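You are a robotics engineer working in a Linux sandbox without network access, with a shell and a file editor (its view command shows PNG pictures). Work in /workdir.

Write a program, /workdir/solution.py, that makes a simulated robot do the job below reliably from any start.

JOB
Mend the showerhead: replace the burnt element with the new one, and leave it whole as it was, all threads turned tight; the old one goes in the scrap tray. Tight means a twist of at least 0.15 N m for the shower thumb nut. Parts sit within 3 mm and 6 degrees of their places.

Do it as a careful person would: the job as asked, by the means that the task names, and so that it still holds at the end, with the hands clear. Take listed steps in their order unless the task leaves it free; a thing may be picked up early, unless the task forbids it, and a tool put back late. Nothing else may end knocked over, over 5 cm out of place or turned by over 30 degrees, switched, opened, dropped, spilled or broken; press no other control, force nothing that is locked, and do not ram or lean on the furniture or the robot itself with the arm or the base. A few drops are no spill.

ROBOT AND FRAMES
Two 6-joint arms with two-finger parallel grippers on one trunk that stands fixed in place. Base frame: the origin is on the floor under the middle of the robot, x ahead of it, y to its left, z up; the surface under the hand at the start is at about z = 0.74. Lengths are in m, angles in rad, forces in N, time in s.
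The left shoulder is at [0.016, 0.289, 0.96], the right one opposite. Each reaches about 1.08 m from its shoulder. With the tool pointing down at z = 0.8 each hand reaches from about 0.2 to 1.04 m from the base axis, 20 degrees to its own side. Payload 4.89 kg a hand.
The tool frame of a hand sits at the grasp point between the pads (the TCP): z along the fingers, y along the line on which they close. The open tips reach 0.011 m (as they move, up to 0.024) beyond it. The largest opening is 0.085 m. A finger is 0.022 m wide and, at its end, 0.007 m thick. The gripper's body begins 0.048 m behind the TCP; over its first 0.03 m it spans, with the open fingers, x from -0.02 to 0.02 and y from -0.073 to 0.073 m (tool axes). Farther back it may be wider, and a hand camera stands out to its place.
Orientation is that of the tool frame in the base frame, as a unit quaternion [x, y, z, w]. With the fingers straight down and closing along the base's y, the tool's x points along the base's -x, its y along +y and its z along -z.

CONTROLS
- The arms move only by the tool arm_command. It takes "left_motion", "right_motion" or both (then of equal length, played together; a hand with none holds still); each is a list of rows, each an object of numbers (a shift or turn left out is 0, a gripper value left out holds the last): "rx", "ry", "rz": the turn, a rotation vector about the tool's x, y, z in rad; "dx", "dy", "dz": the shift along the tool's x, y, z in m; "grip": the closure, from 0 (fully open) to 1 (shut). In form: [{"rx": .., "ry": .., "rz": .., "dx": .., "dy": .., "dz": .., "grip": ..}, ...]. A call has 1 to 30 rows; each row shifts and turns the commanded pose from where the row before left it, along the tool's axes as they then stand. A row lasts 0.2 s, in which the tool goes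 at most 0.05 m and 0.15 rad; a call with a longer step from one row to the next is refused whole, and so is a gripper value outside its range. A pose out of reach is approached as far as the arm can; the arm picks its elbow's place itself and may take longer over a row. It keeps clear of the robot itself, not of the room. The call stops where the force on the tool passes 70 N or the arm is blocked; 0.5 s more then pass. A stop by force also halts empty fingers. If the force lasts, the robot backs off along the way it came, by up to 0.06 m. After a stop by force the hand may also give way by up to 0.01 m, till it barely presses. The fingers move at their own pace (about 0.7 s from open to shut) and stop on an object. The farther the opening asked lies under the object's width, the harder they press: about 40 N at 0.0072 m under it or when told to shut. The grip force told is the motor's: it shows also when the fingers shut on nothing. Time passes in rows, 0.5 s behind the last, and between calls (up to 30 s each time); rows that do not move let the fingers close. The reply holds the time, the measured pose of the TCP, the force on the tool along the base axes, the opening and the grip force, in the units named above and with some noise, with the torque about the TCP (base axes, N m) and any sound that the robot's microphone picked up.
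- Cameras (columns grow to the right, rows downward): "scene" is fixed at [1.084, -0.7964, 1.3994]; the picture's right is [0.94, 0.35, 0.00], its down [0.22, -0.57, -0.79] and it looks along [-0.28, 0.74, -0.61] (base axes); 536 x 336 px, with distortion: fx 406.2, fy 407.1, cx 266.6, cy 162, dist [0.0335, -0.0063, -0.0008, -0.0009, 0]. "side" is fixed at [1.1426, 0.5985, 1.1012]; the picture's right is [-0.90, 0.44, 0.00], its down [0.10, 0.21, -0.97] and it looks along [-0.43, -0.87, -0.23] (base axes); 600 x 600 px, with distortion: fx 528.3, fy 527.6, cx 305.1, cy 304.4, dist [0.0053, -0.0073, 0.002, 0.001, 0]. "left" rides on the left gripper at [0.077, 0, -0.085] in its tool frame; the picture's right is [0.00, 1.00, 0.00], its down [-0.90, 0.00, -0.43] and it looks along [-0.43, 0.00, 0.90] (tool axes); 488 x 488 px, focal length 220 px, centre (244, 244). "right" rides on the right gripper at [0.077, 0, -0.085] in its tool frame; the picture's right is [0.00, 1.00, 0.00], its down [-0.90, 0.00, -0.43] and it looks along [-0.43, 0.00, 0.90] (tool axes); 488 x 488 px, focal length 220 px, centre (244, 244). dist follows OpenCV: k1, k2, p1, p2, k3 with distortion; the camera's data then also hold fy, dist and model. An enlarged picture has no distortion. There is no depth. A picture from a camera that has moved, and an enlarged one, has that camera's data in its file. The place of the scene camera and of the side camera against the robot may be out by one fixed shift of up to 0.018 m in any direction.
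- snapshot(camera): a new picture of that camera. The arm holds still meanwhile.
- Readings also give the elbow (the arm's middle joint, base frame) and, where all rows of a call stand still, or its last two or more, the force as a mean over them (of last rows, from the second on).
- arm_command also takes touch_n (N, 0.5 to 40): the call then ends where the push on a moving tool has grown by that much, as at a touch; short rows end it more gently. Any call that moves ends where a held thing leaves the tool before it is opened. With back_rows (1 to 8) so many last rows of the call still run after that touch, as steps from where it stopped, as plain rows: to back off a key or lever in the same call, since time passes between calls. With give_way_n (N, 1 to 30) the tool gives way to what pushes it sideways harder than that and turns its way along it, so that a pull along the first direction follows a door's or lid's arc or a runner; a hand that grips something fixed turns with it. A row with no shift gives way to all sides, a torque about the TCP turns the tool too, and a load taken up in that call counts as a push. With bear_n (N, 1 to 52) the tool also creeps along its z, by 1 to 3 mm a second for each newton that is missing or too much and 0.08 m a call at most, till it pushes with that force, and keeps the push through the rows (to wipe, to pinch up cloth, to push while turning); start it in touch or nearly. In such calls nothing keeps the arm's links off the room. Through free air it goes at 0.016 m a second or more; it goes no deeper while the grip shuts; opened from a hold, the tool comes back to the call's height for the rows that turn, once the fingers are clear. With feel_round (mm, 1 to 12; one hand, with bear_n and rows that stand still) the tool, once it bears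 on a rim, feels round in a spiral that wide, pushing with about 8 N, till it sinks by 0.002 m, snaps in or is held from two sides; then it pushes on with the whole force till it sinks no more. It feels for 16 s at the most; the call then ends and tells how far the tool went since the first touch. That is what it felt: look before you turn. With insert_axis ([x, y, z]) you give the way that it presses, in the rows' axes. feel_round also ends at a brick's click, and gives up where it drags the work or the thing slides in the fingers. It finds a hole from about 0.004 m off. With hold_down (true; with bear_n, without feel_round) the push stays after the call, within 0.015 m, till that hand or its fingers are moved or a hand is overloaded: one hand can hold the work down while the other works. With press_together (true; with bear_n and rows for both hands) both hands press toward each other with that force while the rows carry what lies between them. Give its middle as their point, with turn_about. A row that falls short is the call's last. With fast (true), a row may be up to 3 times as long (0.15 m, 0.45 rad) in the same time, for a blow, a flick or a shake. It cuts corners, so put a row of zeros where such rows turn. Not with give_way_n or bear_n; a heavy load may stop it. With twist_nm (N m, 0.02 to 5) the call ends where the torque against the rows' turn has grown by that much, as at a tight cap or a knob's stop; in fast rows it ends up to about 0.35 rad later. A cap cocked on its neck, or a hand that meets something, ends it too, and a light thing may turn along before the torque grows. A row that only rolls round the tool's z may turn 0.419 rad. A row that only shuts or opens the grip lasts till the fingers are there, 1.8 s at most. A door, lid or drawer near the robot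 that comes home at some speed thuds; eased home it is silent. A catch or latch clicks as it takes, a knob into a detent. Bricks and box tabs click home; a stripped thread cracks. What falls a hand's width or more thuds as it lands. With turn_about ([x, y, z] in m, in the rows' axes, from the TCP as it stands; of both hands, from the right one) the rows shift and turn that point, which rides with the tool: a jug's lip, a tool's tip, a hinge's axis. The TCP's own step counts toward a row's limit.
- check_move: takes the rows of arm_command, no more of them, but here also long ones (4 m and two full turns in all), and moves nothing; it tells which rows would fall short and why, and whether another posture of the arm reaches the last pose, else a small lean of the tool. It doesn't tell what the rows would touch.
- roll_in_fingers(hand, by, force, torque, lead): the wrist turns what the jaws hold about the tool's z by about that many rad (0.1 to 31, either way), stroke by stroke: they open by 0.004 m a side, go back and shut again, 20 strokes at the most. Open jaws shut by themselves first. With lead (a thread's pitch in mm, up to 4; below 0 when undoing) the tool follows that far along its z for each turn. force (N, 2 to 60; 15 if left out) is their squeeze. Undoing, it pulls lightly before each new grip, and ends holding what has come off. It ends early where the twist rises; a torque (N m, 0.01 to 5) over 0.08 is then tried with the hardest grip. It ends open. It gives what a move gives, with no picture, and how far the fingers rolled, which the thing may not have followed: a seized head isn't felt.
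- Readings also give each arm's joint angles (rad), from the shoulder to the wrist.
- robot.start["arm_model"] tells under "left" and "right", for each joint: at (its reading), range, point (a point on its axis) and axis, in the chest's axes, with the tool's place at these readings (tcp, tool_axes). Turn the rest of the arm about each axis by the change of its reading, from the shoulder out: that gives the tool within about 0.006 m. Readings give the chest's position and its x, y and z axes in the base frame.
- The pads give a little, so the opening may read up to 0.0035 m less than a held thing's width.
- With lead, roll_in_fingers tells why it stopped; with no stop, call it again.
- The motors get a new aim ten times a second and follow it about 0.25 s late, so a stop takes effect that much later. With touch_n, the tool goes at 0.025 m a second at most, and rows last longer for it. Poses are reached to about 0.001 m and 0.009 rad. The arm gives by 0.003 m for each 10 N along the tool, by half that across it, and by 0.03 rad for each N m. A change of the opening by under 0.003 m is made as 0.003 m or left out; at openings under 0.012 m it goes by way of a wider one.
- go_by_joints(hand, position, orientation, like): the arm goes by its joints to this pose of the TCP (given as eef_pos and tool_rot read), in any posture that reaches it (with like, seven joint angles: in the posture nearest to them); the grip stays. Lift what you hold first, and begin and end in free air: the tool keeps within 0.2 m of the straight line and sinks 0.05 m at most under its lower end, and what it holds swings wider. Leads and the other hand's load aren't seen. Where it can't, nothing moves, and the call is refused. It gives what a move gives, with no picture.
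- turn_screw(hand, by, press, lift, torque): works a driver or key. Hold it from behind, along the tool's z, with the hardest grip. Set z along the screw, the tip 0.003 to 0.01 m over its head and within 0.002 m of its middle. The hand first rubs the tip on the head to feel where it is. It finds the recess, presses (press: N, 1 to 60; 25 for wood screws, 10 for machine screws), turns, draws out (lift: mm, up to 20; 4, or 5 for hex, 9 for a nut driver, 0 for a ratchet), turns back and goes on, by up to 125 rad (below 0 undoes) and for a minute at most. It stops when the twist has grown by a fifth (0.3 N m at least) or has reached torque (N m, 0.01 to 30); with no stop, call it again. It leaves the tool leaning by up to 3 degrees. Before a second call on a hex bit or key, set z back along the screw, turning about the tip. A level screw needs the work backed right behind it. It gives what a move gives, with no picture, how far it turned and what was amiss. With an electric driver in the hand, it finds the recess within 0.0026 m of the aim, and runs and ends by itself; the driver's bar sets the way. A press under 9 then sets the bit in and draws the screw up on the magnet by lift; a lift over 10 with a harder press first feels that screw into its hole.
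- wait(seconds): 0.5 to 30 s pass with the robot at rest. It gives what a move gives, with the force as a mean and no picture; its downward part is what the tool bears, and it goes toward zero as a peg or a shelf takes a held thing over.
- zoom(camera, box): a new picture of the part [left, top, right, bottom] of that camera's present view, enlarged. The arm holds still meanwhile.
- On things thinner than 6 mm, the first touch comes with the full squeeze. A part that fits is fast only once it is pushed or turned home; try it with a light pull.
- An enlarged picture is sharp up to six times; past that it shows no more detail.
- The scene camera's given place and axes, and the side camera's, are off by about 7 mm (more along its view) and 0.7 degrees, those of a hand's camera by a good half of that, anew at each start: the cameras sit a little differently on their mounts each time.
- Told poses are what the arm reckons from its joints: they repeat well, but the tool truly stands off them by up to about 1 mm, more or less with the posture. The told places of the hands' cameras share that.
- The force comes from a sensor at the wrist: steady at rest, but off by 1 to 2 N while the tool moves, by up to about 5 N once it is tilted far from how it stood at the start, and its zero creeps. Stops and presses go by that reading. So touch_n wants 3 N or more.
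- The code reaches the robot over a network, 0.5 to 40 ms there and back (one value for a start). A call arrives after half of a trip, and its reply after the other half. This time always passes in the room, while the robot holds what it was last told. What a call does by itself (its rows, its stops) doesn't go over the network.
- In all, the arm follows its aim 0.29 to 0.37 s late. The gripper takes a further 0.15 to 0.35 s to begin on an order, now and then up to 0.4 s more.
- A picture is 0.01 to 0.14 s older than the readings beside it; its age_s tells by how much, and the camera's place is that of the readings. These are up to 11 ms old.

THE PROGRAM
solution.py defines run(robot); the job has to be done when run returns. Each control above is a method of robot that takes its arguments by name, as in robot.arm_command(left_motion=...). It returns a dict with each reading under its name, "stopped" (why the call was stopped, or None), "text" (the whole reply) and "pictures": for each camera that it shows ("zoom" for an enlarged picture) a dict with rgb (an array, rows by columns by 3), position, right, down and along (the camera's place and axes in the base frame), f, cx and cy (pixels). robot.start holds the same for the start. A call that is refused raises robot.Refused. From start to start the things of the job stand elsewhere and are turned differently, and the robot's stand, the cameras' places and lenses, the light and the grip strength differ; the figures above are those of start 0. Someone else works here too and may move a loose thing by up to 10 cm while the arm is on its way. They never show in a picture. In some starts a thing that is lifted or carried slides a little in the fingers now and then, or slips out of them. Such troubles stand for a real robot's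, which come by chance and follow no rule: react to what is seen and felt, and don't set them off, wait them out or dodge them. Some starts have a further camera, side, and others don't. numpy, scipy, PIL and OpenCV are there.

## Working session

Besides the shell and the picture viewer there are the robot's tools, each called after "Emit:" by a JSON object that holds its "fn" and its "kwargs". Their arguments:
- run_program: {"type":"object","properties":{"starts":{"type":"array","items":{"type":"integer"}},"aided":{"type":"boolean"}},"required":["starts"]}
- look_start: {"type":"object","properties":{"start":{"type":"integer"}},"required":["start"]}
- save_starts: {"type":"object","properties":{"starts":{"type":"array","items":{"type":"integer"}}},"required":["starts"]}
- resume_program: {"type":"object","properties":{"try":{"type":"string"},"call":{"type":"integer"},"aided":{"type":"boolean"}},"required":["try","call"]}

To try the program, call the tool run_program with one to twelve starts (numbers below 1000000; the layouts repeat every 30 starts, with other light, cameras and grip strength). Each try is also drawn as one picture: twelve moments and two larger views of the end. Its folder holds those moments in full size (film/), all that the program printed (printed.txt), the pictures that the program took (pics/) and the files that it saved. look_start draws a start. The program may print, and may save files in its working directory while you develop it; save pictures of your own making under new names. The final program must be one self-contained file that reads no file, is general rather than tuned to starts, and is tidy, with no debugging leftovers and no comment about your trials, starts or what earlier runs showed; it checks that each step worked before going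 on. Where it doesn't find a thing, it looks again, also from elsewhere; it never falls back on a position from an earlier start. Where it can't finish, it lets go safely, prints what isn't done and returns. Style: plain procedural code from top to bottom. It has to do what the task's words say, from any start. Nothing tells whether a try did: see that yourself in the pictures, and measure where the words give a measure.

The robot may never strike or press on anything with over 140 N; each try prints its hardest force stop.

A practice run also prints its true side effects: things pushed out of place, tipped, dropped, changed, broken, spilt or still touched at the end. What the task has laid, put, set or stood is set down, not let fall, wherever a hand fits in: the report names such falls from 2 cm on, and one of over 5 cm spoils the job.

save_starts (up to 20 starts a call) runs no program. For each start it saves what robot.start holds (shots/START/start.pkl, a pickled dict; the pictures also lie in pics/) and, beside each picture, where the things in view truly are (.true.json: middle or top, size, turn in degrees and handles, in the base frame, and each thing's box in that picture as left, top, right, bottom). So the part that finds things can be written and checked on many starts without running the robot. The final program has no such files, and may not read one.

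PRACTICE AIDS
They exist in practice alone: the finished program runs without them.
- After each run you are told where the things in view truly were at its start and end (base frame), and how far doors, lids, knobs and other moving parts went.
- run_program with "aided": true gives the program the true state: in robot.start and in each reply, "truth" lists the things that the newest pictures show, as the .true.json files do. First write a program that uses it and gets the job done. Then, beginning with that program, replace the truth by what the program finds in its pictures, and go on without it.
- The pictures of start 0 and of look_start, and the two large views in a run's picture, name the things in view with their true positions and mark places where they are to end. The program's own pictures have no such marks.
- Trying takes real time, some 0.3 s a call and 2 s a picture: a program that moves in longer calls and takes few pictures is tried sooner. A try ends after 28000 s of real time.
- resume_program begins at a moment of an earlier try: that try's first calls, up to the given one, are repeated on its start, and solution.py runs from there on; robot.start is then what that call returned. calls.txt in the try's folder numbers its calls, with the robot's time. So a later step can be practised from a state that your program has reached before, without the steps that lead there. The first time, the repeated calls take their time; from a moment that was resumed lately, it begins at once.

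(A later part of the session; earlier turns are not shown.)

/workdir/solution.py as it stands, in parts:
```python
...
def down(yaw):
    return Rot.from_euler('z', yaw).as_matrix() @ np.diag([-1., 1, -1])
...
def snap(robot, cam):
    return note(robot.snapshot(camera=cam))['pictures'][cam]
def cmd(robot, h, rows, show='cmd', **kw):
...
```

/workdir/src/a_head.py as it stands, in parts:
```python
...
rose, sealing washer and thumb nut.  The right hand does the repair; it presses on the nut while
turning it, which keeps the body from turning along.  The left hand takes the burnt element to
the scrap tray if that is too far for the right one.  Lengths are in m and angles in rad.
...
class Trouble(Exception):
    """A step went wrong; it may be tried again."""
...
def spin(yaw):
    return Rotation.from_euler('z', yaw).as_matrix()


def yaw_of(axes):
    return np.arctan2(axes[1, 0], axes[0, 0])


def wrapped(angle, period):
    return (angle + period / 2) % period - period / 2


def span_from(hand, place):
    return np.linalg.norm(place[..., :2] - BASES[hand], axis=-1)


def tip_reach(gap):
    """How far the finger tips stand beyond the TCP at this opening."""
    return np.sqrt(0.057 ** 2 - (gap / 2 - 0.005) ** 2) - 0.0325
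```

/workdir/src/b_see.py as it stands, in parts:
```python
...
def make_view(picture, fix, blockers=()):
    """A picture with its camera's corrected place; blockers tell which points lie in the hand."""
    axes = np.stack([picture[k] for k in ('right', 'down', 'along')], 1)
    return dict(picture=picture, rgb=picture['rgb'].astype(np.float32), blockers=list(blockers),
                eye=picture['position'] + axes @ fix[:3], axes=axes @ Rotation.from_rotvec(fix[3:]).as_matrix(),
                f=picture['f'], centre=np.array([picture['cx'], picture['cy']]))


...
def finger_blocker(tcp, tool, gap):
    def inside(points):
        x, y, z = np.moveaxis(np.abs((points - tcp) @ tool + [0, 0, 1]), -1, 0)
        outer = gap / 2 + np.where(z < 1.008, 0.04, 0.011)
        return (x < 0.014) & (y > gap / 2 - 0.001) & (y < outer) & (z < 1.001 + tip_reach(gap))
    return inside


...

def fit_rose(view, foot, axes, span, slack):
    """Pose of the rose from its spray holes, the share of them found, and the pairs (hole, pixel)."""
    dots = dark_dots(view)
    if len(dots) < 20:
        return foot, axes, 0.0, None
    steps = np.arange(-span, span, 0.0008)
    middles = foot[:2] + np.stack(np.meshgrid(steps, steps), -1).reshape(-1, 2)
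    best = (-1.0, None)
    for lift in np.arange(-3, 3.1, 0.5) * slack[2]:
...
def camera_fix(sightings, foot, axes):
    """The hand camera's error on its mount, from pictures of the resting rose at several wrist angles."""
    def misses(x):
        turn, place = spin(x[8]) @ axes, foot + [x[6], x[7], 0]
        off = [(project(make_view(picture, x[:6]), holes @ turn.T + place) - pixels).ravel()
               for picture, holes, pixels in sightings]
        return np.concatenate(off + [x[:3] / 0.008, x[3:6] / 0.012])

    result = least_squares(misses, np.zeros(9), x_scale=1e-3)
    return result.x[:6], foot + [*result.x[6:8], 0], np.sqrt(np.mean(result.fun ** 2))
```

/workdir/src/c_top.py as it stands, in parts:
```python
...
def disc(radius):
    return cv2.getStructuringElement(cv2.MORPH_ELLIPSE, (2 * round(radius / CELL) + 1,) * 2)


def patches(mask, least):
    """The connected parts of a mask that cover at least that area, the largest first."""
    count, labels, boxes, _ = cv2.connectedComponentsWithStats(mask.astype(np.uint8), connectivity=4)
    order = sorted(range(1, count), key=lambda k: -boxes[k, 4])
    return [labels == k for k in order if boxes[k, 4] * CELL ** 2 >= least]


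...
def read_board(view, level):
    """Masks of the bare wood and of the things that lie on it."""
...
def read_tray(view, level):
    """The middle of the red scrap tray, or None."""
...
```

View /workdir/m2.png

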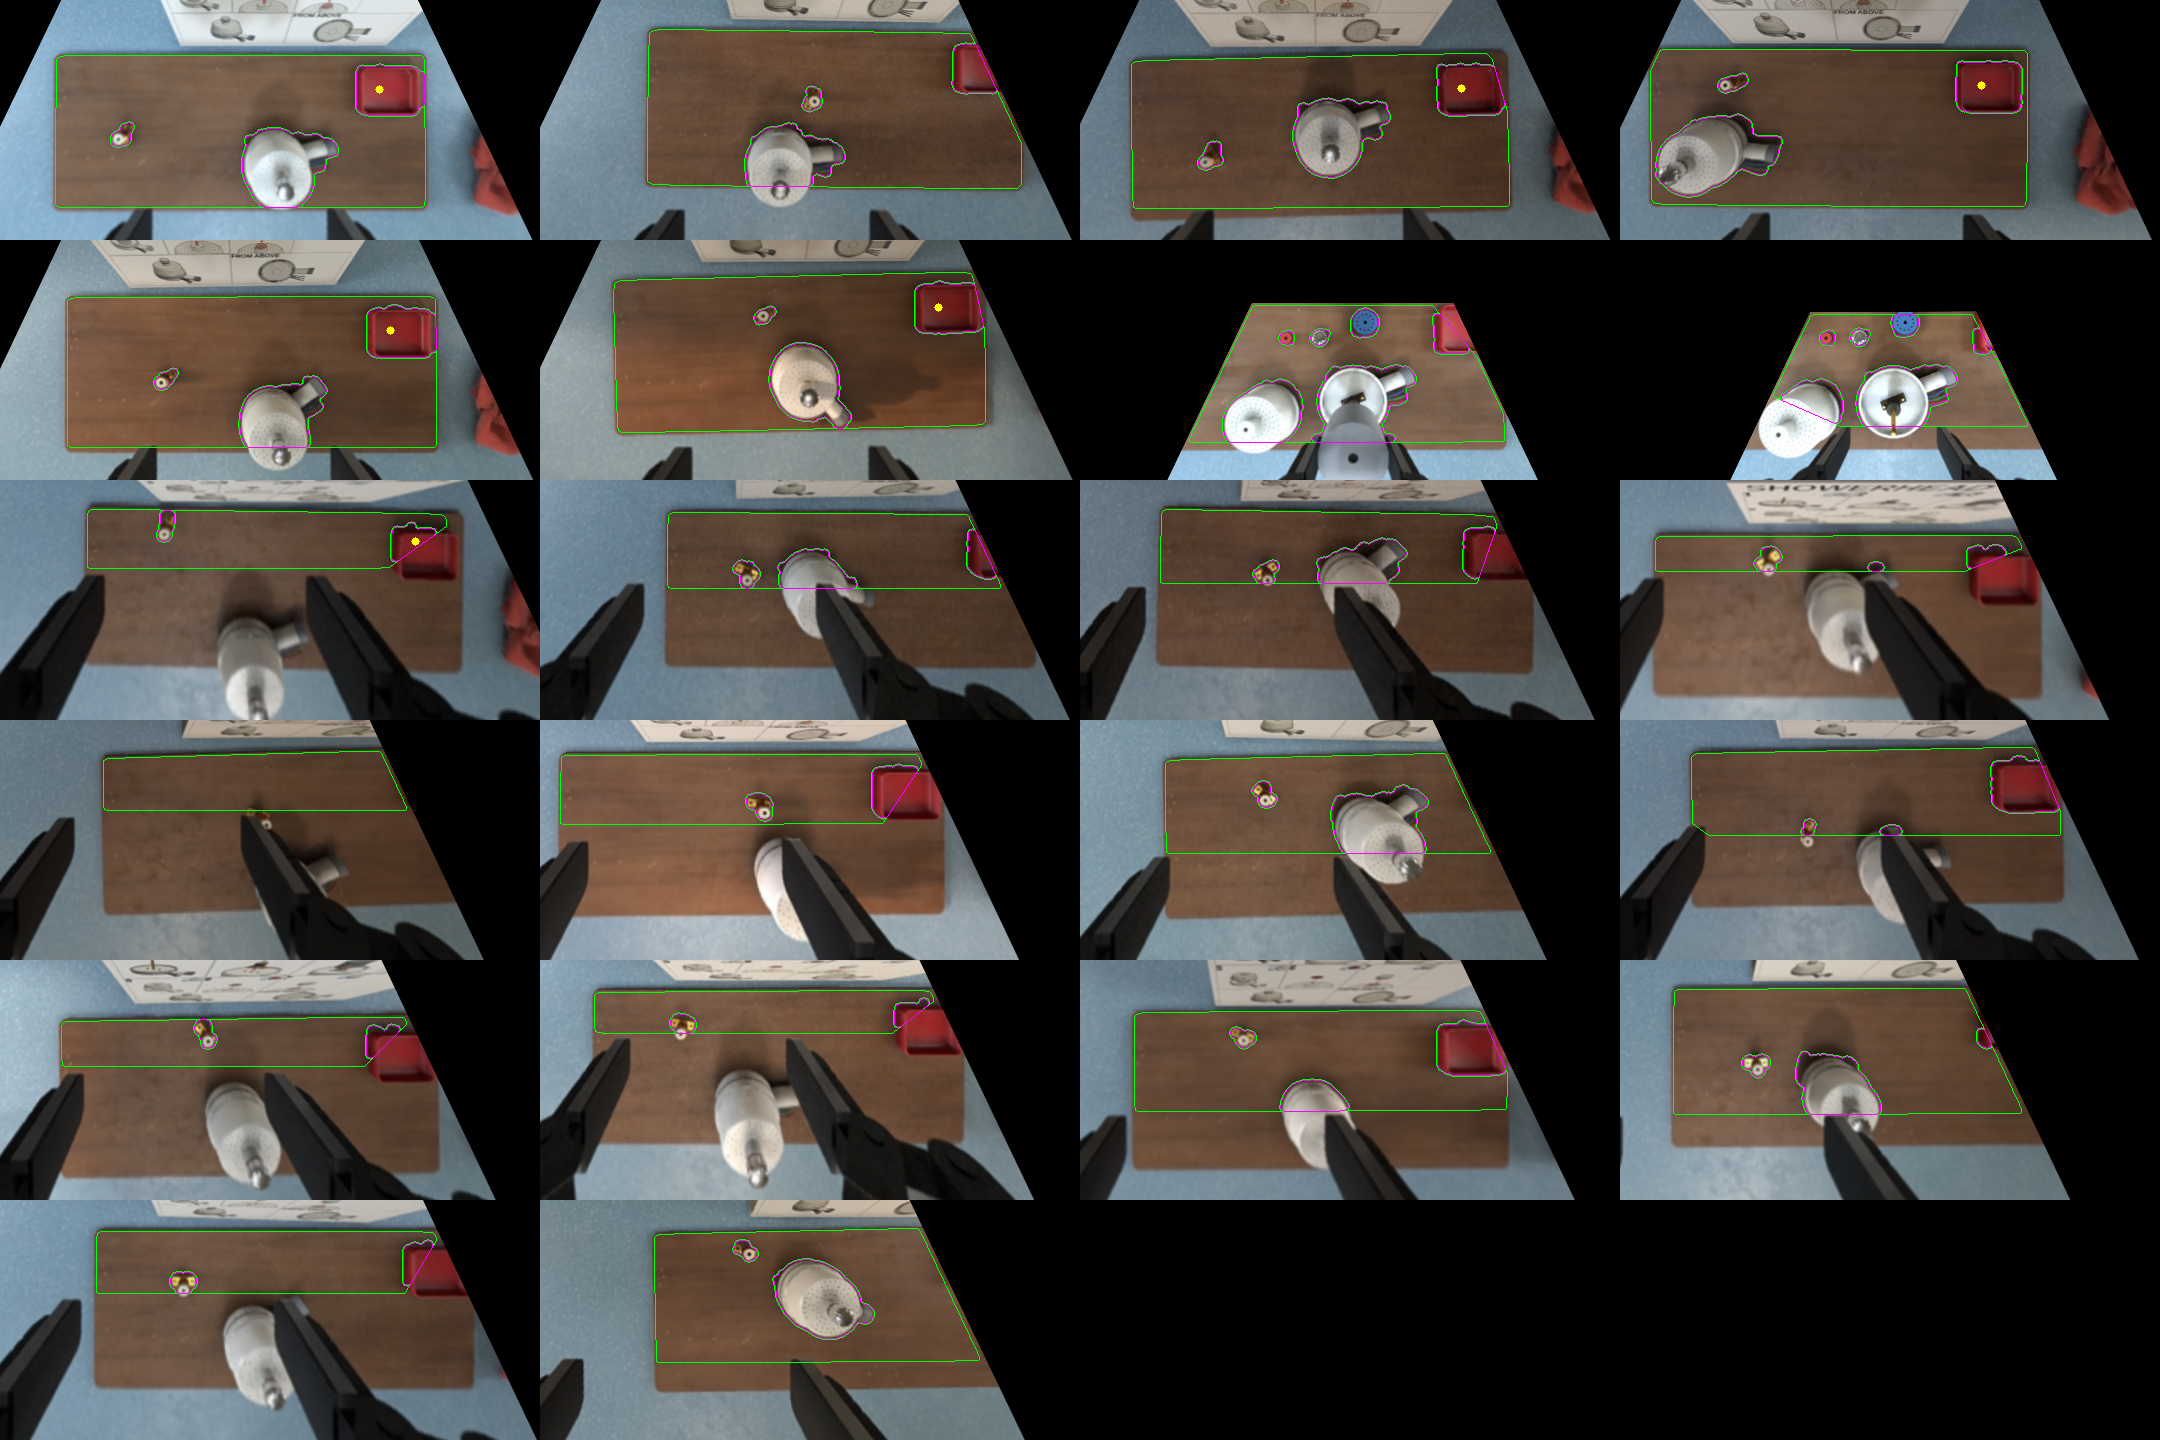

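```bash
cd /workdir && cat > src/d_move.py <<'E'


# ---------------------------------------------------------------- moving
# An aim is x, y, z, yaw and lean of a TCP; with no lean its fingers point straight down.

def call(job, control, **arguments):
    try:
        job['now'].update(getattr(job['robot'], control)(**arguments))
    except job['robot'].Refused as refusal:
        raise Trouble(f'{control} was refused: {refusal}')
    return job['now']


def tool_axes(aim):
    return spin(aim[3]) @ np.diag([-1.0, 1.0, -1.0]) @ Rotation.from_euler('y', aim[4]).as_matrix()


def pose(job, hand):
    now = job['now']
    return np.array(now[hand + '_eef_pos']), Rotation.from_quat(now[hand + '_tool_rot']).as_matrix()


def gap_of(job, hand):
    return job['now'][hand + '_finger_gap']


def middle_yaw(job, hand):
    """The yaw at which the wrist is in the middle of its range."""
    return job['now'][hand + '_joint angles'][0]


def measured_aim(job, hand):
    tcp, tool = pose(job, hand)
    middle = middle_yaw(job, hand)
    return np.r_[tcp, middle + wrapped(yaw_of(-tool) - middle, 2 * np.pi), np.arcsin(tool[2, 0])]


def shifted(aim, x=0.0, y=0.0, z=0.0, yaw=0.0):
    return aim + [x, y, z, yaw, 0.0]


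def plan_rows(start, legs, step):
    """Rows along legs, each an aim or a finger opening, and the aim after each row."""
    rows, aims = [], [start]
    for leg in legs:
        if np.isscalar(leg):
            rows.append({'grip': float(np.clip(1 - leg / 0.085, 0, 1))})
            aims.append(aims[-1])
            continue
        way = leg - aims[-1]
        turn_step = 0.4 if leg[4] == aims[-1][4] == 0 else 0.14
        count = int(np.ceil(max(np.linalg.norm(way[:3]) / step, np.linalg.norm(way[3:]) / turn_step, 1)))
        for aim in np.linspace(aims[-1], leg, count + 1)[1:]:
            tool = tool_axes(aims[-1])
            row = np.r_[tool.T @ (aim - aims[-1])[:3], Rotation.from_matrix(tool.T @ tool_axes(aim)).as_rotvec()]
            rows.append(dict(zip(('dx', 'dy', 'dz', 'rx', 'ry', 'rz'), row.round(7).tolist())))
            aims.append(aim)
    return rows, aims


def check_hold(job, hand):
    held = job['held']
    if held and held['hand'] == hand and not -0.008 < gap_of(job, hand) - SHAPES[held['name']]['width'] < 0.002:
        job['held'] = None
        raise Trouble(f"the {held['name']} is not between the fingers")


def move(job, hand, *legs, step=0.04, **guard):
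    """Go along the legs.  With a guard (touch_n or twist_nm), tells whether that ended the move."""
    rows, aims = plan_rows(job['aim'][hand], legs, step)
    for first in range(0, len(rows), 30):
        stopped = call(job, 'arm_command', **{hand + '_motion': rows[first:first + 30]}, **guard)['stopped']
        path = aims[first:first + 31]
        job['aim'][hand] = path[-1]
        if stopped:
            here = measured_aim(job, hand)
            line = np.linspace(path[:-1], path[1:], 50).reshape(-1, 5)
            job['aim'][hand] = line[np.linalg.norm((line - here) * [1, 1, 1, 0.1, 0.1], axis=1).argmin()]
            job['aim'][hand][2] = here[2]
        check_hold(job, hand)
        if stopped and not guard:
            raise Trouble(f'the {hand} hand was {stopped}')
        if stopped:
            return True
    return False


def settle(job, hand, aim):
    """Make a short move that ends exactly at the aim, whatever went before."""
    call(job, 'go_by_joints', hand=hand, position=aim[:3].tolist(), like=job['now'][hand + '_joint angles'],
         orientation=Rotation.from_matrix(tool_axes(aim)).as_quat().tolist())
    job['aim'][hand] = aim
    check_hold(job, hand)


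def lower(job, hand, z, step=0.003):
    """Go down to z or to a touch.  Gives the height reached."""
    goal = np.r_[job['aim'][hand][:2], z, job['aim'][hand][3:]]
    move(job, hand, goal, step=step, touch_n=5)
    return pose(job, hand)[0][2]


def clear_height(job):
    """The TCP height at which the fingers, or what they hold, pass over the showerhead."""
    held = job['held']
    return job['level'] + (max(0.120 - held['foot'][2], 0.155) if held else 0.155)


def rise(job, hand, step=0.04):
    aim = job['aim'][hand]
    if aim[2] < clear_height(job) - 0.001:
        move(job, hand, shifted(aim, z=clear_height(job) - aim[2]), step=step)


def rest(job, hand):
    """Take the hand up and back over the leaflet, out of the way."""
    home = np.array(RESTS[hand])
    if not np.allclose(job['aim'][hand], home):
        rise(job, hand)
        x, y = job['aim'][hand][:2]
        move(job, hand, np.r_[min(x, 0.68), y, home[2:]], home)


def travel(job, hand, place, yaw=SIDEWAYS, z=None, lean=0.0):
    """Bring the TCP over a place, at the clear height or at z, by a way that is free."""
    rest(job, 'left' if hand == 'right' else 'right')
    rise(job, hand)
    goal = np.r_[place[:2], z or clear_height(job), yaw, lean]
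    legs = [goal]
    if job['aim'][hand][0] < 0.62:
        legs.insert(0, np.r_[0.68, goal[1], max(goal[2], RESTS[hand][2]), 0.0, 0.0])
    move(job, hand, *legs)
    settle(job, hand, goal)
E
cat > src/e_find.py <<'E'


# ---------------------------------------------------------------- finding things

def picture_view(job, hand, picture):
    blocker = finger_blocker(*pose(job, hand), gap_of(job, hand))
    return make_view(picture, job['fix'][hand], [blocker])


def look_round(job, hand):
    return picture_view(job, hand, call(job, 'snapshot', camera=hand)['pictures'][hand])


def look_at(job, hand, point, radius):
    """An enlarged view of what lies within radius of a point."""
    tcp, tool = pose(job, hand)
    camera = job['cameras'][hand]
    local = ((point - tcp) @ tool - camera['eye']) @ camera['axes']
    size = 2 * camera['centre']
    half = np.clip(camera['f'] * radius / local[2], size[0] / 12, size[0] / 2)
    middle = np.clip(camera['centre'] + camera['f'] * local[:2] / local[2], half, size - half)
    box = np.r_[middle - half, middle + half].round().astype(int).tolist()
    return picture_view(job, hand, call(job, 'zoom', camera=hand, box=box)['pictures']['zoom'])


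def measure(job, hand, name, foot, axes, span, slack):
    """Look at a part that is within span of the given pose.  Gives its foot and axes, or None."""
    shape = SHAPES[name]
    view = look_at(job, hand, foot + axes[:, 2] * shape['height'] / 2, 1.25 * shape['radius'] + span + 0.006)
    foot, axes, share = (fit_rose if name == 'rose' else fit_outline)(view, name, foot, axes, span, slack)[:3]
    return (foot, axes) if share > 0.45 else None


def survey(job, y=-0.15):
    """Look down on the whole board.  Gives the view and the mask of the things on it."""
    travel(job, 'right', [0.76, y], yaw=0.0, z=job['level'] + 0.41)
    view = look_round(job, 'right')
    job['bare'], things = read_board(view, job['level'])
    tray = read_tray(view, job['level'])
    if tray is not None:
        job['tray'] = tray
    return view, things


def outline_on_board(view, name, foot, level):
    """Mask of the board that a standing part covers or hides."""
    shape, mask = SHAPES[name], np.zeros(GRID.shape[:2], bool)
    for radius, bottom, top in shape['solid'] + [(shape['radius'], 0.0, 0.04 if name == 'body' else 0.005)]:
        for z in foot[2] + np.linspace(bottom, top, 4):
            scale = (view['eye'][2] - level) / (view['eye'][2] - z)
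            middle = view['eye'][:2] + (foot[:2] - view['eye'][:2]) * scale
            mask |= np.linalg.norm(GRID - middle, axis=2) < radius * scale + 0.007
    return mask


def candidates(job, name, y):
    """Places of the things on the board that could be this part, the likeliest first."""
    view, things = survey(job, y)
    others = {n: foot for n, foot in job['places'].items() if n != name}
    if name == 'body':
        others = {n: foot for n, foot in others.items() if n not in job['fitted']}
    for other, foot in others.items():
        things &= ~outline_on_board(view, other, foot, job['level'])
    if job['tray'] is not None:
        things &= np.linalg.norm(GRID - job['tray'][:2], axis=2) > 0.075
    shape, found = SHAPES[name], []
    for patch in patches(cv2.morphologyEx(things.astype(np.uint8), cv2.MORPH_OPEN, disc(0.006)), 0.0003):
        middle = np.r_[GRID[patch].mean(0), job['level']]
        middle += (view['eye'] - middle) * [1, 1, 0] * shape['height'] / 2 / (view['eye'][2] - job['level'])
        misfit = abs(np.log(np.sqrt(patch.sum() / np.pi) * CELL / (shape['radius'] + 0.006)))
        if misfit < 0.7:
            found.append((misfit + 3 * np.linalg.norm(middle - job['places'].get(name, middle)), middle))
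    return [middle for _, middle in sorted(found, key=lambda pair: pair[0])[:3]]


def search(job, name, inspect):
    """Inspect the last known place of a thing, then likely places seen from several viewpoints."""
    if name in job['places']:
        found = inspect(job['places'][name], 0.012)
        if found:
            return found
    for y in (-0.15, -0.4, 0.0):
        for place in candidates(job, name, y):
            found = inspect(place, 0.035)
            if found:
                return found
    raise Trouble(f'the {name} was not found')


def hover(job, hand, place):
    """Bring the hand over a place, or as near to that as it reaches."""
    nearer = min(REACH / span_from(hand, place), 1.0)
    travel(job, hand, BASES[hand] + (place[:2] - BASES[hand]) * nearer)


def seat_of(job, name):
    return job['places']['body'] + UP * SHAPES[name]['seat']


def measure_body(job, place, span):
    """Find the rod by the rose's holes or by the body's rim.  Gives the body's foot and axes, or None."""
    mark = 'rose' if 'rose' in job['fitted'] else 'body'
    foot = np.r_[place[:2], job['level'] + SHAPES[mark]['seat']]
    found = measure(job, 'right', mark, foot, np.eye(3), span, STANDING if job['calibrated'] else LOOSELY)
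    if found:
        job['places']['body'] = np.r_[found[0][:2], job['level']]
        job['places'].update({name: seat_of(job, name) for name in job['fitted']})
        return job['places']['body'], found[1]
    return None


def find_body(job):
    def inspect(place, span):
        hover(job, 'right', place)
        return measure_body(job, place, span)
    return search(job, 'body', inspect)


def find_loose(job, hand, name):
    """Find a part that stands on the board.  Gives its foot and axes."""
    def inspect(place, span):
        hover(job, hand, place)
        return measure(job, hand, name, np.r_[place[:2], job['level']], np.eye(3), span, STANDING)
    foot, axes = search(job, name, inspect)
    job['places'][name] = foot
    return foot, axes


def find_on_rod(job, name):
    """Gives the foot and axes of a part if it sits on its seat as the topmost one, else None."""
    job['fitted'] = [other for other in job['fitted'] if other != name]
    hover(job, 'right', job['places']['body'])
    found = measure(job, 'right', name, seat_of(job, name), np.eye(3), 0.006, STANDING)
    if found:
        job['fitted'].append(name)
        job['places'][name] = found[0]
    return found


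def free_spot(job, name):
    """A place on the board for this part that leaves room for those still to come off the rod."""
    survey(job)
    bare = job['bare'].copy()
    from_rod = np.linalg.norm(GRID - job['places']['body'][:2], axis=2)
    hull = cv2.convexHull(cv2.findNonZero(bare.astype(np.uint8)))
    board = cv2.fillConvexPoly(np.zeros(bare.shape, np.uint8), hull, 1)
    from_edge = cv2.distanceTransform(board, cv2.DIST_L2, 5) * CELL
    for part in sorted(set(job['fitted'] + [name]), key=lambda part: (-SHAPES[part]['radius'], part)):
        radius = max(SHAPES[part]['radius'], SHAPES[part]['width'] / 2 + 0.012)
        from_things = cv2.distanceTransform((bare | (board == 0)).astype(np.uint8), cv2.DIST_L2, 5) * CELL
        room = np.min([from_things - radius, 2 * (from_edge - radius), from_rod - 0.085 - radius], 0)
        hands = BASES if part == 'burnt element' else ['right']
        usable = np.all([span_from(hand, GRID) < REACH - 0.02 for hand in hands], 0)
        merit = np.where(usable, np.minimum(room, 0.045) - 0.03 * from_rod, -1)
        best = np.unravel_index(merit.argmax(), merit.shape)
        if part == name and room[best] > 0.005:
            return np.r_[GRID[best], job['level']]
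        bare &= np.linalg.norm(GRID - GRID[best], axis=2) > radius
    raise Trouble(f'there is no room on the board for the {name}')
E
cat > src/f_hand.py <<'E'


# ---------------------------------------------------------------- handling a part

def opening_for(name):
    return SHAPES[name]['width'] + 0.018


def grip_height(name, foot):
    return foot[2] + SHAPES[name]['tips'] + tip_reach(SHAPES[name]['width'])


def yaw_along(job, hand, axes):
    """The tool yaw nearest to the working one at which an element's plate shows between the fingers."""
    options = [yaw_of(axes) + k * np.pi / 6 for k in range(-12, 13) if k % 6 in (0, 1, 5)]
    return min((yaw for yaw in options if abs(yaw - middle_yaw(job, hand)) < 2.8),
               key=lambda yaw: abs(abs(yaw) - 1.9) + 0.3 * (yaw > 0) + abs(wrapped(yaw - yaw_of(axes), np.pi)))


def grasp(job, hand, name, foot, axes, yaw, home):
    """Close the fingers on a standing part.  home is where to put it down if things go wrong."""
    move(job, hand, opening_for(name))
    travel(job, hand, foot, yaw)
    aim, z = job['aim'][hand], grip_height(name, foot)
    top = foot[2] + SHAPES[name]['height'] + tip_reach(opening_for(name)) + 0.004
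    move(job, hand, shifted(aim, z=min(top - aim[2], 0)))
    if lower(job, hand, z, step=0.005) > z + 0.002 and lower(job, hand, z) > z + 0.002:
        raise Trouble(f'the fingers met something on their way to the {name}')
    move(job, hand, 0.0)
    level_tool = spin(yaw)
    offset = (foot - pose(job, hand)[0]) @ level_tool * [1, 0, 1]
    job['held'] = dict(hand=hand, name=name, foot=offset, axes=level_tool.T @ axes, home=home)
    check_hold(job, hand)


def held_pose(job):
    """Foot and axes of the held part, by where it is thought to sit in the fingers."""
    held = job['held']
    tcp, tool = pose(job, held['hand'])
    frame = tool @ np.diag([-1.0, 1.0, -1.0])
    return tcp + frame @ held['foot'], frame @ held['axes']


def measure_held(job):
    """See how the part sits in the fingers.  Gives how far that is from what was thought."""
    held = job['held']
    before, axes = held_pose(job)
    found = measure(job, held['hand'], held['name'], before, axes, 0.008, IN_HAND)
    if not found:
        raise Trouble(f"the {held['name']} is not seen in the fingers as it was taken")
    tcp, tool = pose(job, held['hand'])
    frame = tool @ np.diag([-1.0, 1.0, -1.0])
    held['foot'], held['axes'] = (found[0] - tcp) @ frame, frame.T @ found[1]
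    return np.linalg.norm(found[0] - before)


def release(job, hand):
    name, job['held'] = job['held']['name'], None
    move(job, hand, opening_for(name))
    rise(job, hand)


def set_down(job, spot, yaw=None):
    """Stand the held part on a spot."""
    hand, name = job['held']['hand'], job['held']['name']
    travel(job, hand, spot, job['aim'][hand][3] if yaw is None else yaw)
    aim, z = job['aim'][hand], spot[2] - job['held']['foot'][2]
    move(job, hand, shifted(aim, z=z + 0.015 - aim[2]))
    if lower(job, hand, z - 0.004) > z + 0.003:
        lower(job, hand, z - 0.004)
    job['places'][name] = np.r_[held_pose(job)[0][:2], spot[2]]
    release(job, hand)


def look_past_held(job, hand, place):
    """Carry the part to where the camera is over a place and sees it beside the part."""
    travel(job, hand, place - [0.0, 0.052 + SHAPES[job['held']['name']]['radius'], 0.0])


def lower_onto_rod(job, name):
    """Thread the held part onto the rod and let it down to its seat; the nut only to the rod's tip."""
    held, yaw = job['held'], job['aim']['right'][3]
    look_past_held(job, 'right', job['places']['body'])
    measure_held(job)
    for nudge in (0.0, 0.0015, -0.0015):
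        look_past_held(job, 'right', job['places']['body'])
        body = measure_body(job, job['places']['body'], 0.012)
        if not body:
            raise Trouble('the showerhead is not where it was')
        for _ in range(3):
            yaw = SIDEWAYS
            if name == 'new element':
                yaw += wrapped(yaw_of(body[1]) - yaw_of(held['axes']) - yaw, np.pi)
            travel(job, 'right', body[0] - spin(yaw) @ (held['foot'] + [nudge, 0, 0]), yaw)
            if measure_held(job) < 0.0007:
                break
        if held['axes'][2, 2] < np.cos(0.05):
            raise Trouble(f'the {name} has tilted in the fingers')
        z = seat_of(job, name)[2] + THREAD * (name == 'nut') - held['foot'][2]
        if lower(job, 'right', z - 0.004) < z + 0.002 or lower(job, 'right', z - 0.004) < z + 0.002:
            return
    raise Trouble(f'the {name} does not go down the rod')


def put_back(job):
    """After a trouble: set down what is held, open the fingers and lift both hands clear."""
    for _ in range(2):
        try:
            if job['held']:
                set_down(job, job['held']['home'])
            for hand in BASES:
                if gap_of(job, hand) < 0.03:
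                    move(job, hand, 0.045)
                rise(job, hand)
            return
        except Trouble as trouble:
            print('while letting go:', trouble)
E
cat > src/g_steps.py <<'E'


# ---------------------------------------------------------------- the steps

def draw_near(job):
    """Slide the showerhead toward the robot by its nut if it stands too far away to be worked on."""
    foot = find_body(job)[0]
    outward = np.r_[foot[:2] - BASES['right'], 0] / span_from('right', foot)
    too_far = span_from('right', foot) - REACH
    if too_far > 0:
        move(job, 'right', 0.055)
        travel(job, 'right', foot + 0.006 * outward, np.arctan2(outward[1], outward[0]), lean=-0.3)
        lower(job, 'right', grip_height('nut', seat_of(job, 'nut')) + 0.004)
        move(job, 'right', 0.0, job['aim']['right'] - np.r_[outward, 0, 0] * (too_far + 0.012), 0.055, step=0.01)
        job['places']['body'] = foot - outward * (too_far + 0.012)
        if span_from('right', find_body(job)[0]) > REACH:
            raise Trouble('the showerhead is out of reach')


def feel_nut(job):
    """The height of the nut's top, felt with the shut fingers."""
    top = seat_of(job, 'nut')[2] + SHAPES['nut']['height'] + tip_reach(0.0)
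    move(job, 'right', 0.0)
    travel(job, 'right', job['places']['body'], z=top + 0.02)
    lower(job, 'right', top - 0.015)
    touch = lower(job, 'right', top - 0.015, step=0.002)
    if touch < top - 0.012:
        raise Trouble('the fingers did not meet the nut')
    move(job, 'right', shifted(job['aim']['right'], z=0.012), 0.085)
    return touch - tip_reach(0.0)


def calibrate(job):
    """Measure the board's level by touch, then the right camera's place by the rose's holes."""
    draw_near(job)
    job['level'] = feel_nut(job) - SHAPES['nut']['seat'] - SHAPES['nut']['height']
    foot = np.r_[job['places']['body'][:2], job['level'] + SHAPES['rose']['seat']]
    axes, sightings = np.eye(3), []
    for shift, yaw, height in ((0, -2.4, 0.155), (0, 0.8, 0.155), (0.08, SIDEWAYS, 0.21), (0, SIDEWAYS, 0.155)):
        travel(job, 'right', foot - [shift / 4, shift, 0], yaw, job['level'] + height)
        view = look_at(job, 'right', foot + HOLES[0, 2] * UP, 0.062)
        _, turn, share, pairs = fit_rose(view, 'rose', foot, axes, 0.02, LOOSELY)
        if share < 0.45:
            raise Trouble("the rose's holes are not seen")
        axes = spin(yaw_of(turn))
        sightings.append((view['picture'], *pairs))
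    fix, foot, miss = camera_fix(sightings, foot, axes)
    if miss > 1.2:
        raise Trouble('the views of the rose do not agree')
    job['fix']['right'], job['calibrated'] = fix, True
    job['places']['body'] = np.r_[foot[:2], job['level']]


def stroke(job, turn, foot_z, **guard):
    """Press on the gripped nut, whose foot is at that height, and turn it; a positive turn undoes it."""
    aim = job['aim']['right']
    pressed = shifted(aim, z=foot_z - job['held']['foot'][2] - 0.004 - aim[2])
    move(job, 'right', pressed)
    start = pose(job, 'right')[0][2]
    stopped = move(job, 'right', shifted(pressed, z=turn * LEAD, yaw=turn), **guard)
    return stopped, pose(job, 'right')[0][2] - start


def regrip_nut(job, yaw, foot_z):
    """Let go of the nut, swing the wrist back to that yaw and take the nut again."""
    held, job['held'] = job['held'], None
    eased = np.r_[job['aim']['right'][:2], foot_z - held['foot'][2], job['aim']['right'][3], 0.0]
    move(job, 'right', eased, 0.039, np.r_[eased[:3], yaw, 0.0], 0.0)
    job['held'] = held
    check_hold(job, 'right')


def undo_nut(job, spot):
    """Unscrew the nut, stroke by stroke, until it lifts without the showerhead."""
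    seat, first_yaw = seat_of(job, 'nut'), middle_yaw(job, 'right') - 2.8
    grasp(job, 'right', 'nut', seat, np.eye(3), first_yaw, spot)
    for count in range(10):
        foot_z = seat[2] + min(count * 5.6 * LEAD, THREAD)
        if count:
            regrip_nut(job, first_yaw, foot_z)
        stroke(job, 5.6, foot_z)
        if (count + 1) * 5.6 * LEAD > THREAD + 0.0002:
            move(job, 'right', shifted(job['aim']['right'], z=0.008), step=0.004)
            rose = measure(job, 'right', 'rose', seat_of(job, 'rose'), np.eye(3), 0.004, LOOSELY)
            if rose and rose[0][2] < seat_of(job, 'rose')[2] + 0.0015:
                return
            move(job, 'right', shifted(job['aim']['right'], z=-0.005), step=0.002)
    job['held'] = None
    raise Trouble('the nut does not come off')


def screw_nut(job):
    """Run the held nut, which rests on the rod, down to its seat and tighten it."""
    seat, first_yaw = seat_of(job, 'nut'), middle_yaw(job, 'right') + 2.8
    aim = job['aim']['right']
    move(job, 'right', shifted(aim, z=-0.001, yaw=first_yaw - aim[3]))
    for count in range(9):
        foot_z = seat[2] + max(THREAD - count * 5.6 * LEAD, 0.0)
        if count:
            regrip_nut(job, first_yaw, foot_z)
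        seated, _ = stroke(job, -5.6, foot_z, twist_nm=0.1)
        if seated:
            break
    else:
        raise Trouble('the nut does not run down the thread')
    move(job, 'right', shifted(job['aim']['right'], z=-0.004), step=0.002)
    for _ in range(25):
        move(job, 'right', shifted(job['aim']['right'], yaw=-0.012))
        if job['now']['right_moment'][2] > TIGHT:
            break
    else:
        raise Trouble('the nut does not get tight')
    move(job, 'right', shifted(job['aim']['right'], z=0.004))


def take_off(job, name):
    """Take the topmost part off the rod and stand it on the board, or in the tray if it is scrap."""
    spot = free_spot(job, name)
    find_body(job)
    found = find_on_rod(job, name)
    if found:
        foot, axes = found
        if name == 'nut':
            undo_nut(job, spot)
        else:
            yaw = yaw_along(job, 'right', axes) if name == 'burnt element' else SIDEWAYS
            grasp(job, 'right', name, foot, axes, yaw, spot)
        rise(job, 'right', step=0.02)
        job['fitted'].remove(name)
        if name == 'burnt element' and job['tray'] is not None and span_from('right', job['tray']) < REACH:
            lay_in_tray(job)
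            return
        set_down(job, spot, SIDEWAYS)
    find_loose(job, 'right', name)


def put_on(job, name):
    """Take a part from the board and fit it on the rod."""
    foot, axes = find_loose(job, 'right', name)
    grasp(job, 'right', name, foot, axes, yaw_along(job, 'right', axes) if name == 'new element' else SIDEWAYS, foot)
    lower_onto_rod(job, name)
    if name == 'nut':
        screw_nut(job)
    release(job, 'right')
    if not find_on_rod(job, name):
        raise Trouble(f'the {name} is not seen on its seat')


def lay_in_tray(job):
    hand = job['held']['hand']
    look_past_held(job, hand, job['tray'])
    tray = read_tray(look_round(job, hand), job['level'])
    if tray is None or span_from(hand, tray) > REACH + 0.01:
        raise Trouble('the scrap tray is not where it was')
    job['tray'] = tray
    set_down(job, tray + UP * TRAY_FLOOR)


def scrap(job):
    """See that the burnt element is in the tray; if it is not, the left hand takes it there."""
    name = 'burnt element'
    for y in (-0.15, 0.0, -0.4):
        if job['tray'] is None:
            survey(job, y)
    if job['tray'] is None:
        raise Trouble('the scrap tray was not found')
    if np.linalg.norm(job['places'][name] - job['tray']) > 0.04:
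        foot, axes = find_loose(job, 'left', name)
        travel(job, 'left', foot, -SIDEWAYS)
        again = measure(job, 'left', name, foot, axes, 0.02, STANDING)
        if not again:
            raise Trouble(f'the {name} is not where it was')
        foot = (foot + again[0]) / 2
        grasp(job, 'left', name, foot, axes, yaw_along(job, 'left', axes), foot)
        lay_in_tray(job)


def check_whole(job):
    find_body(job)
    if abs(feel_nut(job) - seat_of(job, 'nut')[2] - SHAPES['nut']['height']) > 0.0015:
        raise Trouble('the nut does not stand as high as it did')


def begin(robot):
    job = dict(robot=robot, now=dict(robot.start), level=BOARD_LEVEL, calibrated=False, held=None, tray=None,
               places={}, fitted=['burnt element'] + COVERS, aim={}, cameras={}, fix={})
    for hand in BASES:
        tcp, tool = pose(job, hand)
        view = make_view(robot.start['pictures'][hand], np.zeros(6))
        job['cameras'][hand] = dict(view, eye=(view['eye'] - tcp) @ tool, axes=tool.T @ view['axes'])
        job['aim'][hand], job['fix'][hand] = measured_aim(job, hand), np.zeros(6)
    return job


def attempt(job, step, *arguments):
    """Try a step a few times.  Tells whether it was done."""
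    for _ in range(4):
        try:
            step(job, *arguments)
            return True
        except Trouble as trouble:
            print('trouble:', trouble)
            put_back(job)
    return False


def run(robot):
    job = begin(robot)
    steps = [('measure the showerhead', calibrate)]
    steps += [(f'take off the {name}', take_off, name) for name in job['fitted'][::-1]]
    steps += [(f'fit the {name}', put_on, name) for name in ['new element'] + COVERS]
    steps += [('check that it is whole', check_whole), ('scrap the burnt element', scrap)]
    while steps and attempt(job, *steps[0][1:]):
        print('done:', steps.pop(0)[0])
    for hand in BASES:
        attempt(job, rest, hand)
    if steps:
        print('not done:', '; '.join(step[0] for step in steps))
E
sed -i 's/^def fit_rose(view, foot/def fit_rose(view, name, foot/' src/b_see.py
cat > dev/wrap.py <<'E'


# ================= development logging (not part of the final program)
import pickle as _pickle, time as _time, io as _io
from PIL import Image as _Image
np.set_printoptions(precision=1, suppress=True, linewidth=200)
_LOG, _FITS, _TRUE, _J = [], [], {}, {}
_NAMES = {'body': 'showerhead body', 'new element': 'new element', 'burnt element': 'burnt element', 'chamber': 'heating chamber',
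          'spreader': 'water spreader', 'rose': 'spray rose', 'washer': 'red sealing washer', 'nut': 'shower thumb nut'}
def _say(*a):
    _LOG.append('%6.1f ' % _J['job']['now']['time_s'] + ' '.join(str(x) for x in a))
_call, _run, _begin, _print = call, run, begin, print
def print(*a):
    _say('##', *a)
    if not str(a[0]).startswith('done'): _print('[%.0f]' % _J['job']['now']['time_s'], *a)
def begin(robot):
    _J['job'] = _begin(robot); return _J['job']
def call(job, control, **a):
    job['now'].pop('truth', None)
    r = _call(job, control, **a); _J['n'] = _J.get('n', 0) + 1
    if control in ('zoom', 'snapshot'):
        _TRUE.clear()
        for t in r.get('truth') or []: _TRUE[t['name']] = t
        pic = r['pictures']['zoom' if control == 'zoom' else a['camera']]
        _FITS.append(dict(n=_J['n'], control=control, pic={k: v for k, v in pic.items() if k != 'rgb'}, truth=dict(_TRUE), hand=a['camera'],
                          fix=job['fix'][a['camera']], pose=pose(job, a['camera']), gap=gap_of(job, a['camera']), level=job['level'], fits=[]))
    else:
        h = a.get('hand') or ('left' if 'left_motion' in a else 'right')
        extra = [l for l in r['text'].split('\n') if l and not l.startswith(('left_', 'right_', 'chest', 'time_s', 'right joints', 'left joints'))]
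        m = measured_aim(job, h)
        _say('c%d' % _J['n'], control[:3], len(a.get(h + '_motion', [])), *[k for k in a if k in ('touch_n', 'twist_nm')], h[0], m[:3] * 1e3, np.degrees(m[3:]), 'F', np.array(r[h + '_contact_force']),
             'Mz', r[h + '_moment'][2], 'gap', r[h + '_finger_gap'], *[e[:170] for e in extra])
    return r
def _fit(f):
    def g(view, name, foot, axes, span, slack, *a):
        t0 = _time.process_time(); r = f(view, name, foot, axes, span, slack, *a)
        t = _TRUE.get(_NAMES.get(name)); e = ''
        if t and name != 'body': e = 'err %s yaw %.0f tilt %s' % ((r[0] - np.r_[t['centre'][:2], t['foot_top_z'][0]]) * 1e3, t['yaw'], t.get('tilt'))
        _FITS[-1]['fits'].append(dict(name=name, guess=(foot, axes), span=span, slack=slack, result=r[:3]))
        _say('c%d   fit' % _J['n'], name, 'q %.2f' % r[2], r[0] * 1e3, 'moved', (r[0] - foot) * 1e3, 'yaw %.1f tilt %.1f' % (np.degrees(yaw_of(r[1])), np.degrees(np.arccos(min(1, r[1][2, 2])))), e, 't %.1f' % (_time.process_time() - t0))
        return r
    return g
fit_outline, fit_rose = _fit(fit_outline), _fit(fit_rose)
_camera_fix = camera_fix
def camera_fix(*a):
    r = _camera_fix(*a); _say('   fix', r[0] * 1e3, r[1] * 1e3, 'rms %.2f' % r[2], 'level %.4f' % _J['job']['level']); return r
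def run(robot):
    try:
        _run(robot)
    finally:
        open('log.txt', 'w').write('\n'.join(_LOG) + '\n'); _pickle.dump(_FITS, open('fits.pkl', 'wb'))
        _print('end at', _J['job']['now']['time_s'], 'calls', _J.get('n'))
E
cat > dev/build.sh <<'E'
#!/bin/bash
# build.sh [dev] [extra.py]: src/*.py (+ logging wrapper) -> solution.py
cd /workdir; cat src/*.py > solution.py
if [ "$1" = dev ]; then cat dev/wrap.py >> solution.py; shift; for f in "$@"; do cat $f >> solution.py; done; fi
python3 -m py_compile solution.py && wc -l solution.py
E
chmod +x dev/build.sh; dev/build.sh dev; python3 -m pyflakes solution.py 2>&1 | head
```

```text
1049 solution.py
python3.13: No module named pyflakes
```

```bash
cd /workdir && sed -i "s/if job\['aim'\]\[hand\]\[0\] < 0.62:/if job['aim'][hand][0] < 0.6:/" src/d_move.py && dev/build.sh dev
```

```text
1049 solution.py
```

Emit:
{"fn": "run_program", "kwargs": {"starts": [0,2,12], "aided": true}}

```text
start 0: the program ran to its end; ended at 16 s after 18 calls; force stops 0; side effects: none; picture: runs/012_start0/film.png
truly, at the start (base frame, m): showerhead body middle [0.86, -0.098, 0.802], turned 105.0 degrees; new element middle [0.822, -0.428, 0.764], turned 159.0 degrees; spray rose middle [0.869, -0.133, 0.814], turned 105.0 degrees; red sealing washer middle [0.869, -0.133, 0.848], turned 105.0 degrees; shower thumb nut middle [0.869, -0.133, 0.859], turned 105.0 degrees; shower scrap top [0.735, 0.09, 0.752], turned 90.0 degrees; showerhead leaflet middle [0.548, -0.112, 0.873], turned 90.0 degrees; scrap tray middle [0.735, 0.09, 0.759], turned 90.0 degrees; repair board middle [0.82, -0.2, 0.744], turned 90.0 degrees
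truly, at the end (base frame, m): showerhead body middle [0.86, -0.098, 0.802], turned 105.0 degrees; new element middle [0.822, -0.428, 0.764], turned 159.0 degrees; spray rose middle [0.869, -0.133, 0.814], turned 105.0 degrees; red sealing washer middle [0.869, -0.133, 0.848], turned 105.0 degrees; shower thumb nut middle [0.869, -0.133, 0.859], turned 105.0 degrees; shower scrap top [0.735, 0.09, 0.752], turned 90.0 degrees
[8] trouble: arm_command was refused: row 1 steps farther than a row can; nothing moved
[9] trouble: arm_command was refused: row 1 steps farther than a row can; nothing moved
[11] trouble: arm_command was refused: row 1 steps farther than a row can; nothing moved
[13] trouble: arm_command was refused: row 1 steps farther than a row can; nothing moved
[16] not done: measure the showerhead; take off the nut; take off the washer; take off the rose; take off the spreader; take off the chamber; take off the burnt element; fit the new element; fit the chamber; fit the spreader; fit the rose; fit the washer; fit the nut; check that it is whole; scrap the burnt element
end at 15.7 calls 14

start 2: the program ran to its end; ended at 15 s after 18 calls; force stops 0; side effects: none; picture: runs/012_start2/film.png
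truly, at the start (base frame, m): showerhead body middle [0.769, -0.102, 0.802], turned 76.0 degrees; new element middle [0.745, -0.263, 0.764], turned 64.0 degrees; spray rose middle [0.76, -0.138, 0.814], turned 76.0 degrees; red sealing washer middle [0.76, -0.138, 0.848], turned 76.0 degrees; shower thumb nut middle [0.76, -0.138, 0.859], turned 76.0 degrees; shower scrap top [0.704, 0.242, 0.752], turned 90.0 degrees; showerhead leaflet middle [0.501, -0.075, 0.873], turned 91.0 degrees; scrap tray middle [0.704, 0.242, 0.759], turned 90.0 degrees; repair board middle [0.787, -0.049, 0.744], turned 90.0 degrees
truly, at the end (base frame, m): showerhead body middle [0.769, -0.102, 0.802], turned 76.0 degrees; new element middle [0.745, -0.263, 0.764], turned 64.0 degrees; spray rose middle [0.76, -0.138, 0.814], turned 76.0 degrees; red sealing washer middle [0.76, -0.138, 0.848], turned 76.0 degrees; shower thumb nut middle [0.76, -0.138, 0.859], turned 76.0 degrees; shower scrap top [0.704, 0.242, 0.752], turned 90.0 degrees
[6] trouble: arm_command was refused: row 1 steps farther than a row can; nothing moved
[8] trouble: arm_command was refused: row 1 steps farther than a row can; nothing moved
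[10] trouble: arm_command was refused: row 1 steps farther than a row can; nothing moved
[12] trouble: arm_command was refused: row 1 steps farther than a row can; nothing moved
[15] not done: measure the showerhead; take off the nut; take off the washer; take off the rose; take off the spreader; take off the chamber; take off the burnt element; fit the new element; fit the chamber; fit the spreader; fit the rose; fit the washer; fit the nut; check that it is whole; scrap the burnt element
end at 15.0 calls 14

start 12: the program ran to its end; ended at 15 s after 18 calls; force stops 0; side effects: none; picture: runs/012_start12/film.png
truly, at the start (base frame, m): showerhead body middle [0.884, -0.11, 0.802], turned 125.0 degrees; new element middle [0.83, -0.35, 0.764], turned -57.0 degrees; spray rose middle [0.906, -0.141, 0.814], turned 125.0 degrees; red sealing washer middle [0.906, -0.141, 0.848], turned 125.0 degrees; shower thumb nut middle [0.906, -0.141, 0.859], turned 125.0 degrees; shower scrap top [0.74, 0.11, 0.752], turned 90.0 degrees; showerhead leaflet middle [0.55, -0.219, 0.873], turned 91.0 degrees; scrap tray middle [0.74, 0.11, 0.759], turned 90.0 degrees
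truly, at the end (base frame, m): showerhead body middle [0.884, -0.11, 0.802], turned 125.0 degrees; new element middle [0.83, -0.35, 0.764], turned -57.0 degrees; spray rose middle [0.906, -0.141, 0.814], turned 125.0 degrees; red sealing washer middle [0.906, -0.141, 0.848], turned 125.0 degrees; shower thumb nut middle [0.906, -0.141, 0.859], turned 125.0 degrees; shower scrap top [0.74, 0.11, 0.752], turned 90.0 degrees; showerhead leaflet middle [0.55, -0.219, 0.873], turned 91.0 degrees
[6] trouble: arm_command was refused: row 1 steps farther than a row can; nothing moved
[8] trouble: arm_command was refused: row 1 steps farther than a row can; nothing moved
[10] trouble: arm_command was refused: row 1 steps farther than a row can; nothing moved
[12] trouble: arm_command was refused: row 1 steps farther than a row can; nothing moved
[15] not done: measure the showerhead; take off the nut; take off the washer; take off the rose; take off the spreader; take off the chamber; take off the burnt element; fit the new element; fit the chamber; fit the spreader; fit the rose; fit the washer; fit the nut; check that it is whole; scrap the burnt element
end at 14.7 calls 14
```

```bash
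cd /workdir && python3 - <<'E'
p='src/d_move.py'; s=open(p).read()
s=s.replace("turn_step = 0.4 if leg[4] == aims[-1][4] == 0 else 0.14","turn_step = 0.4 if leg[4] == aims[-1][4] == 0 and np.linalg.norm(way[:3]) < 0.0015 else 0.14")
open(p,'w').write(s)
E
dev/build.sh dev
```

```text
1049 solution.py
```

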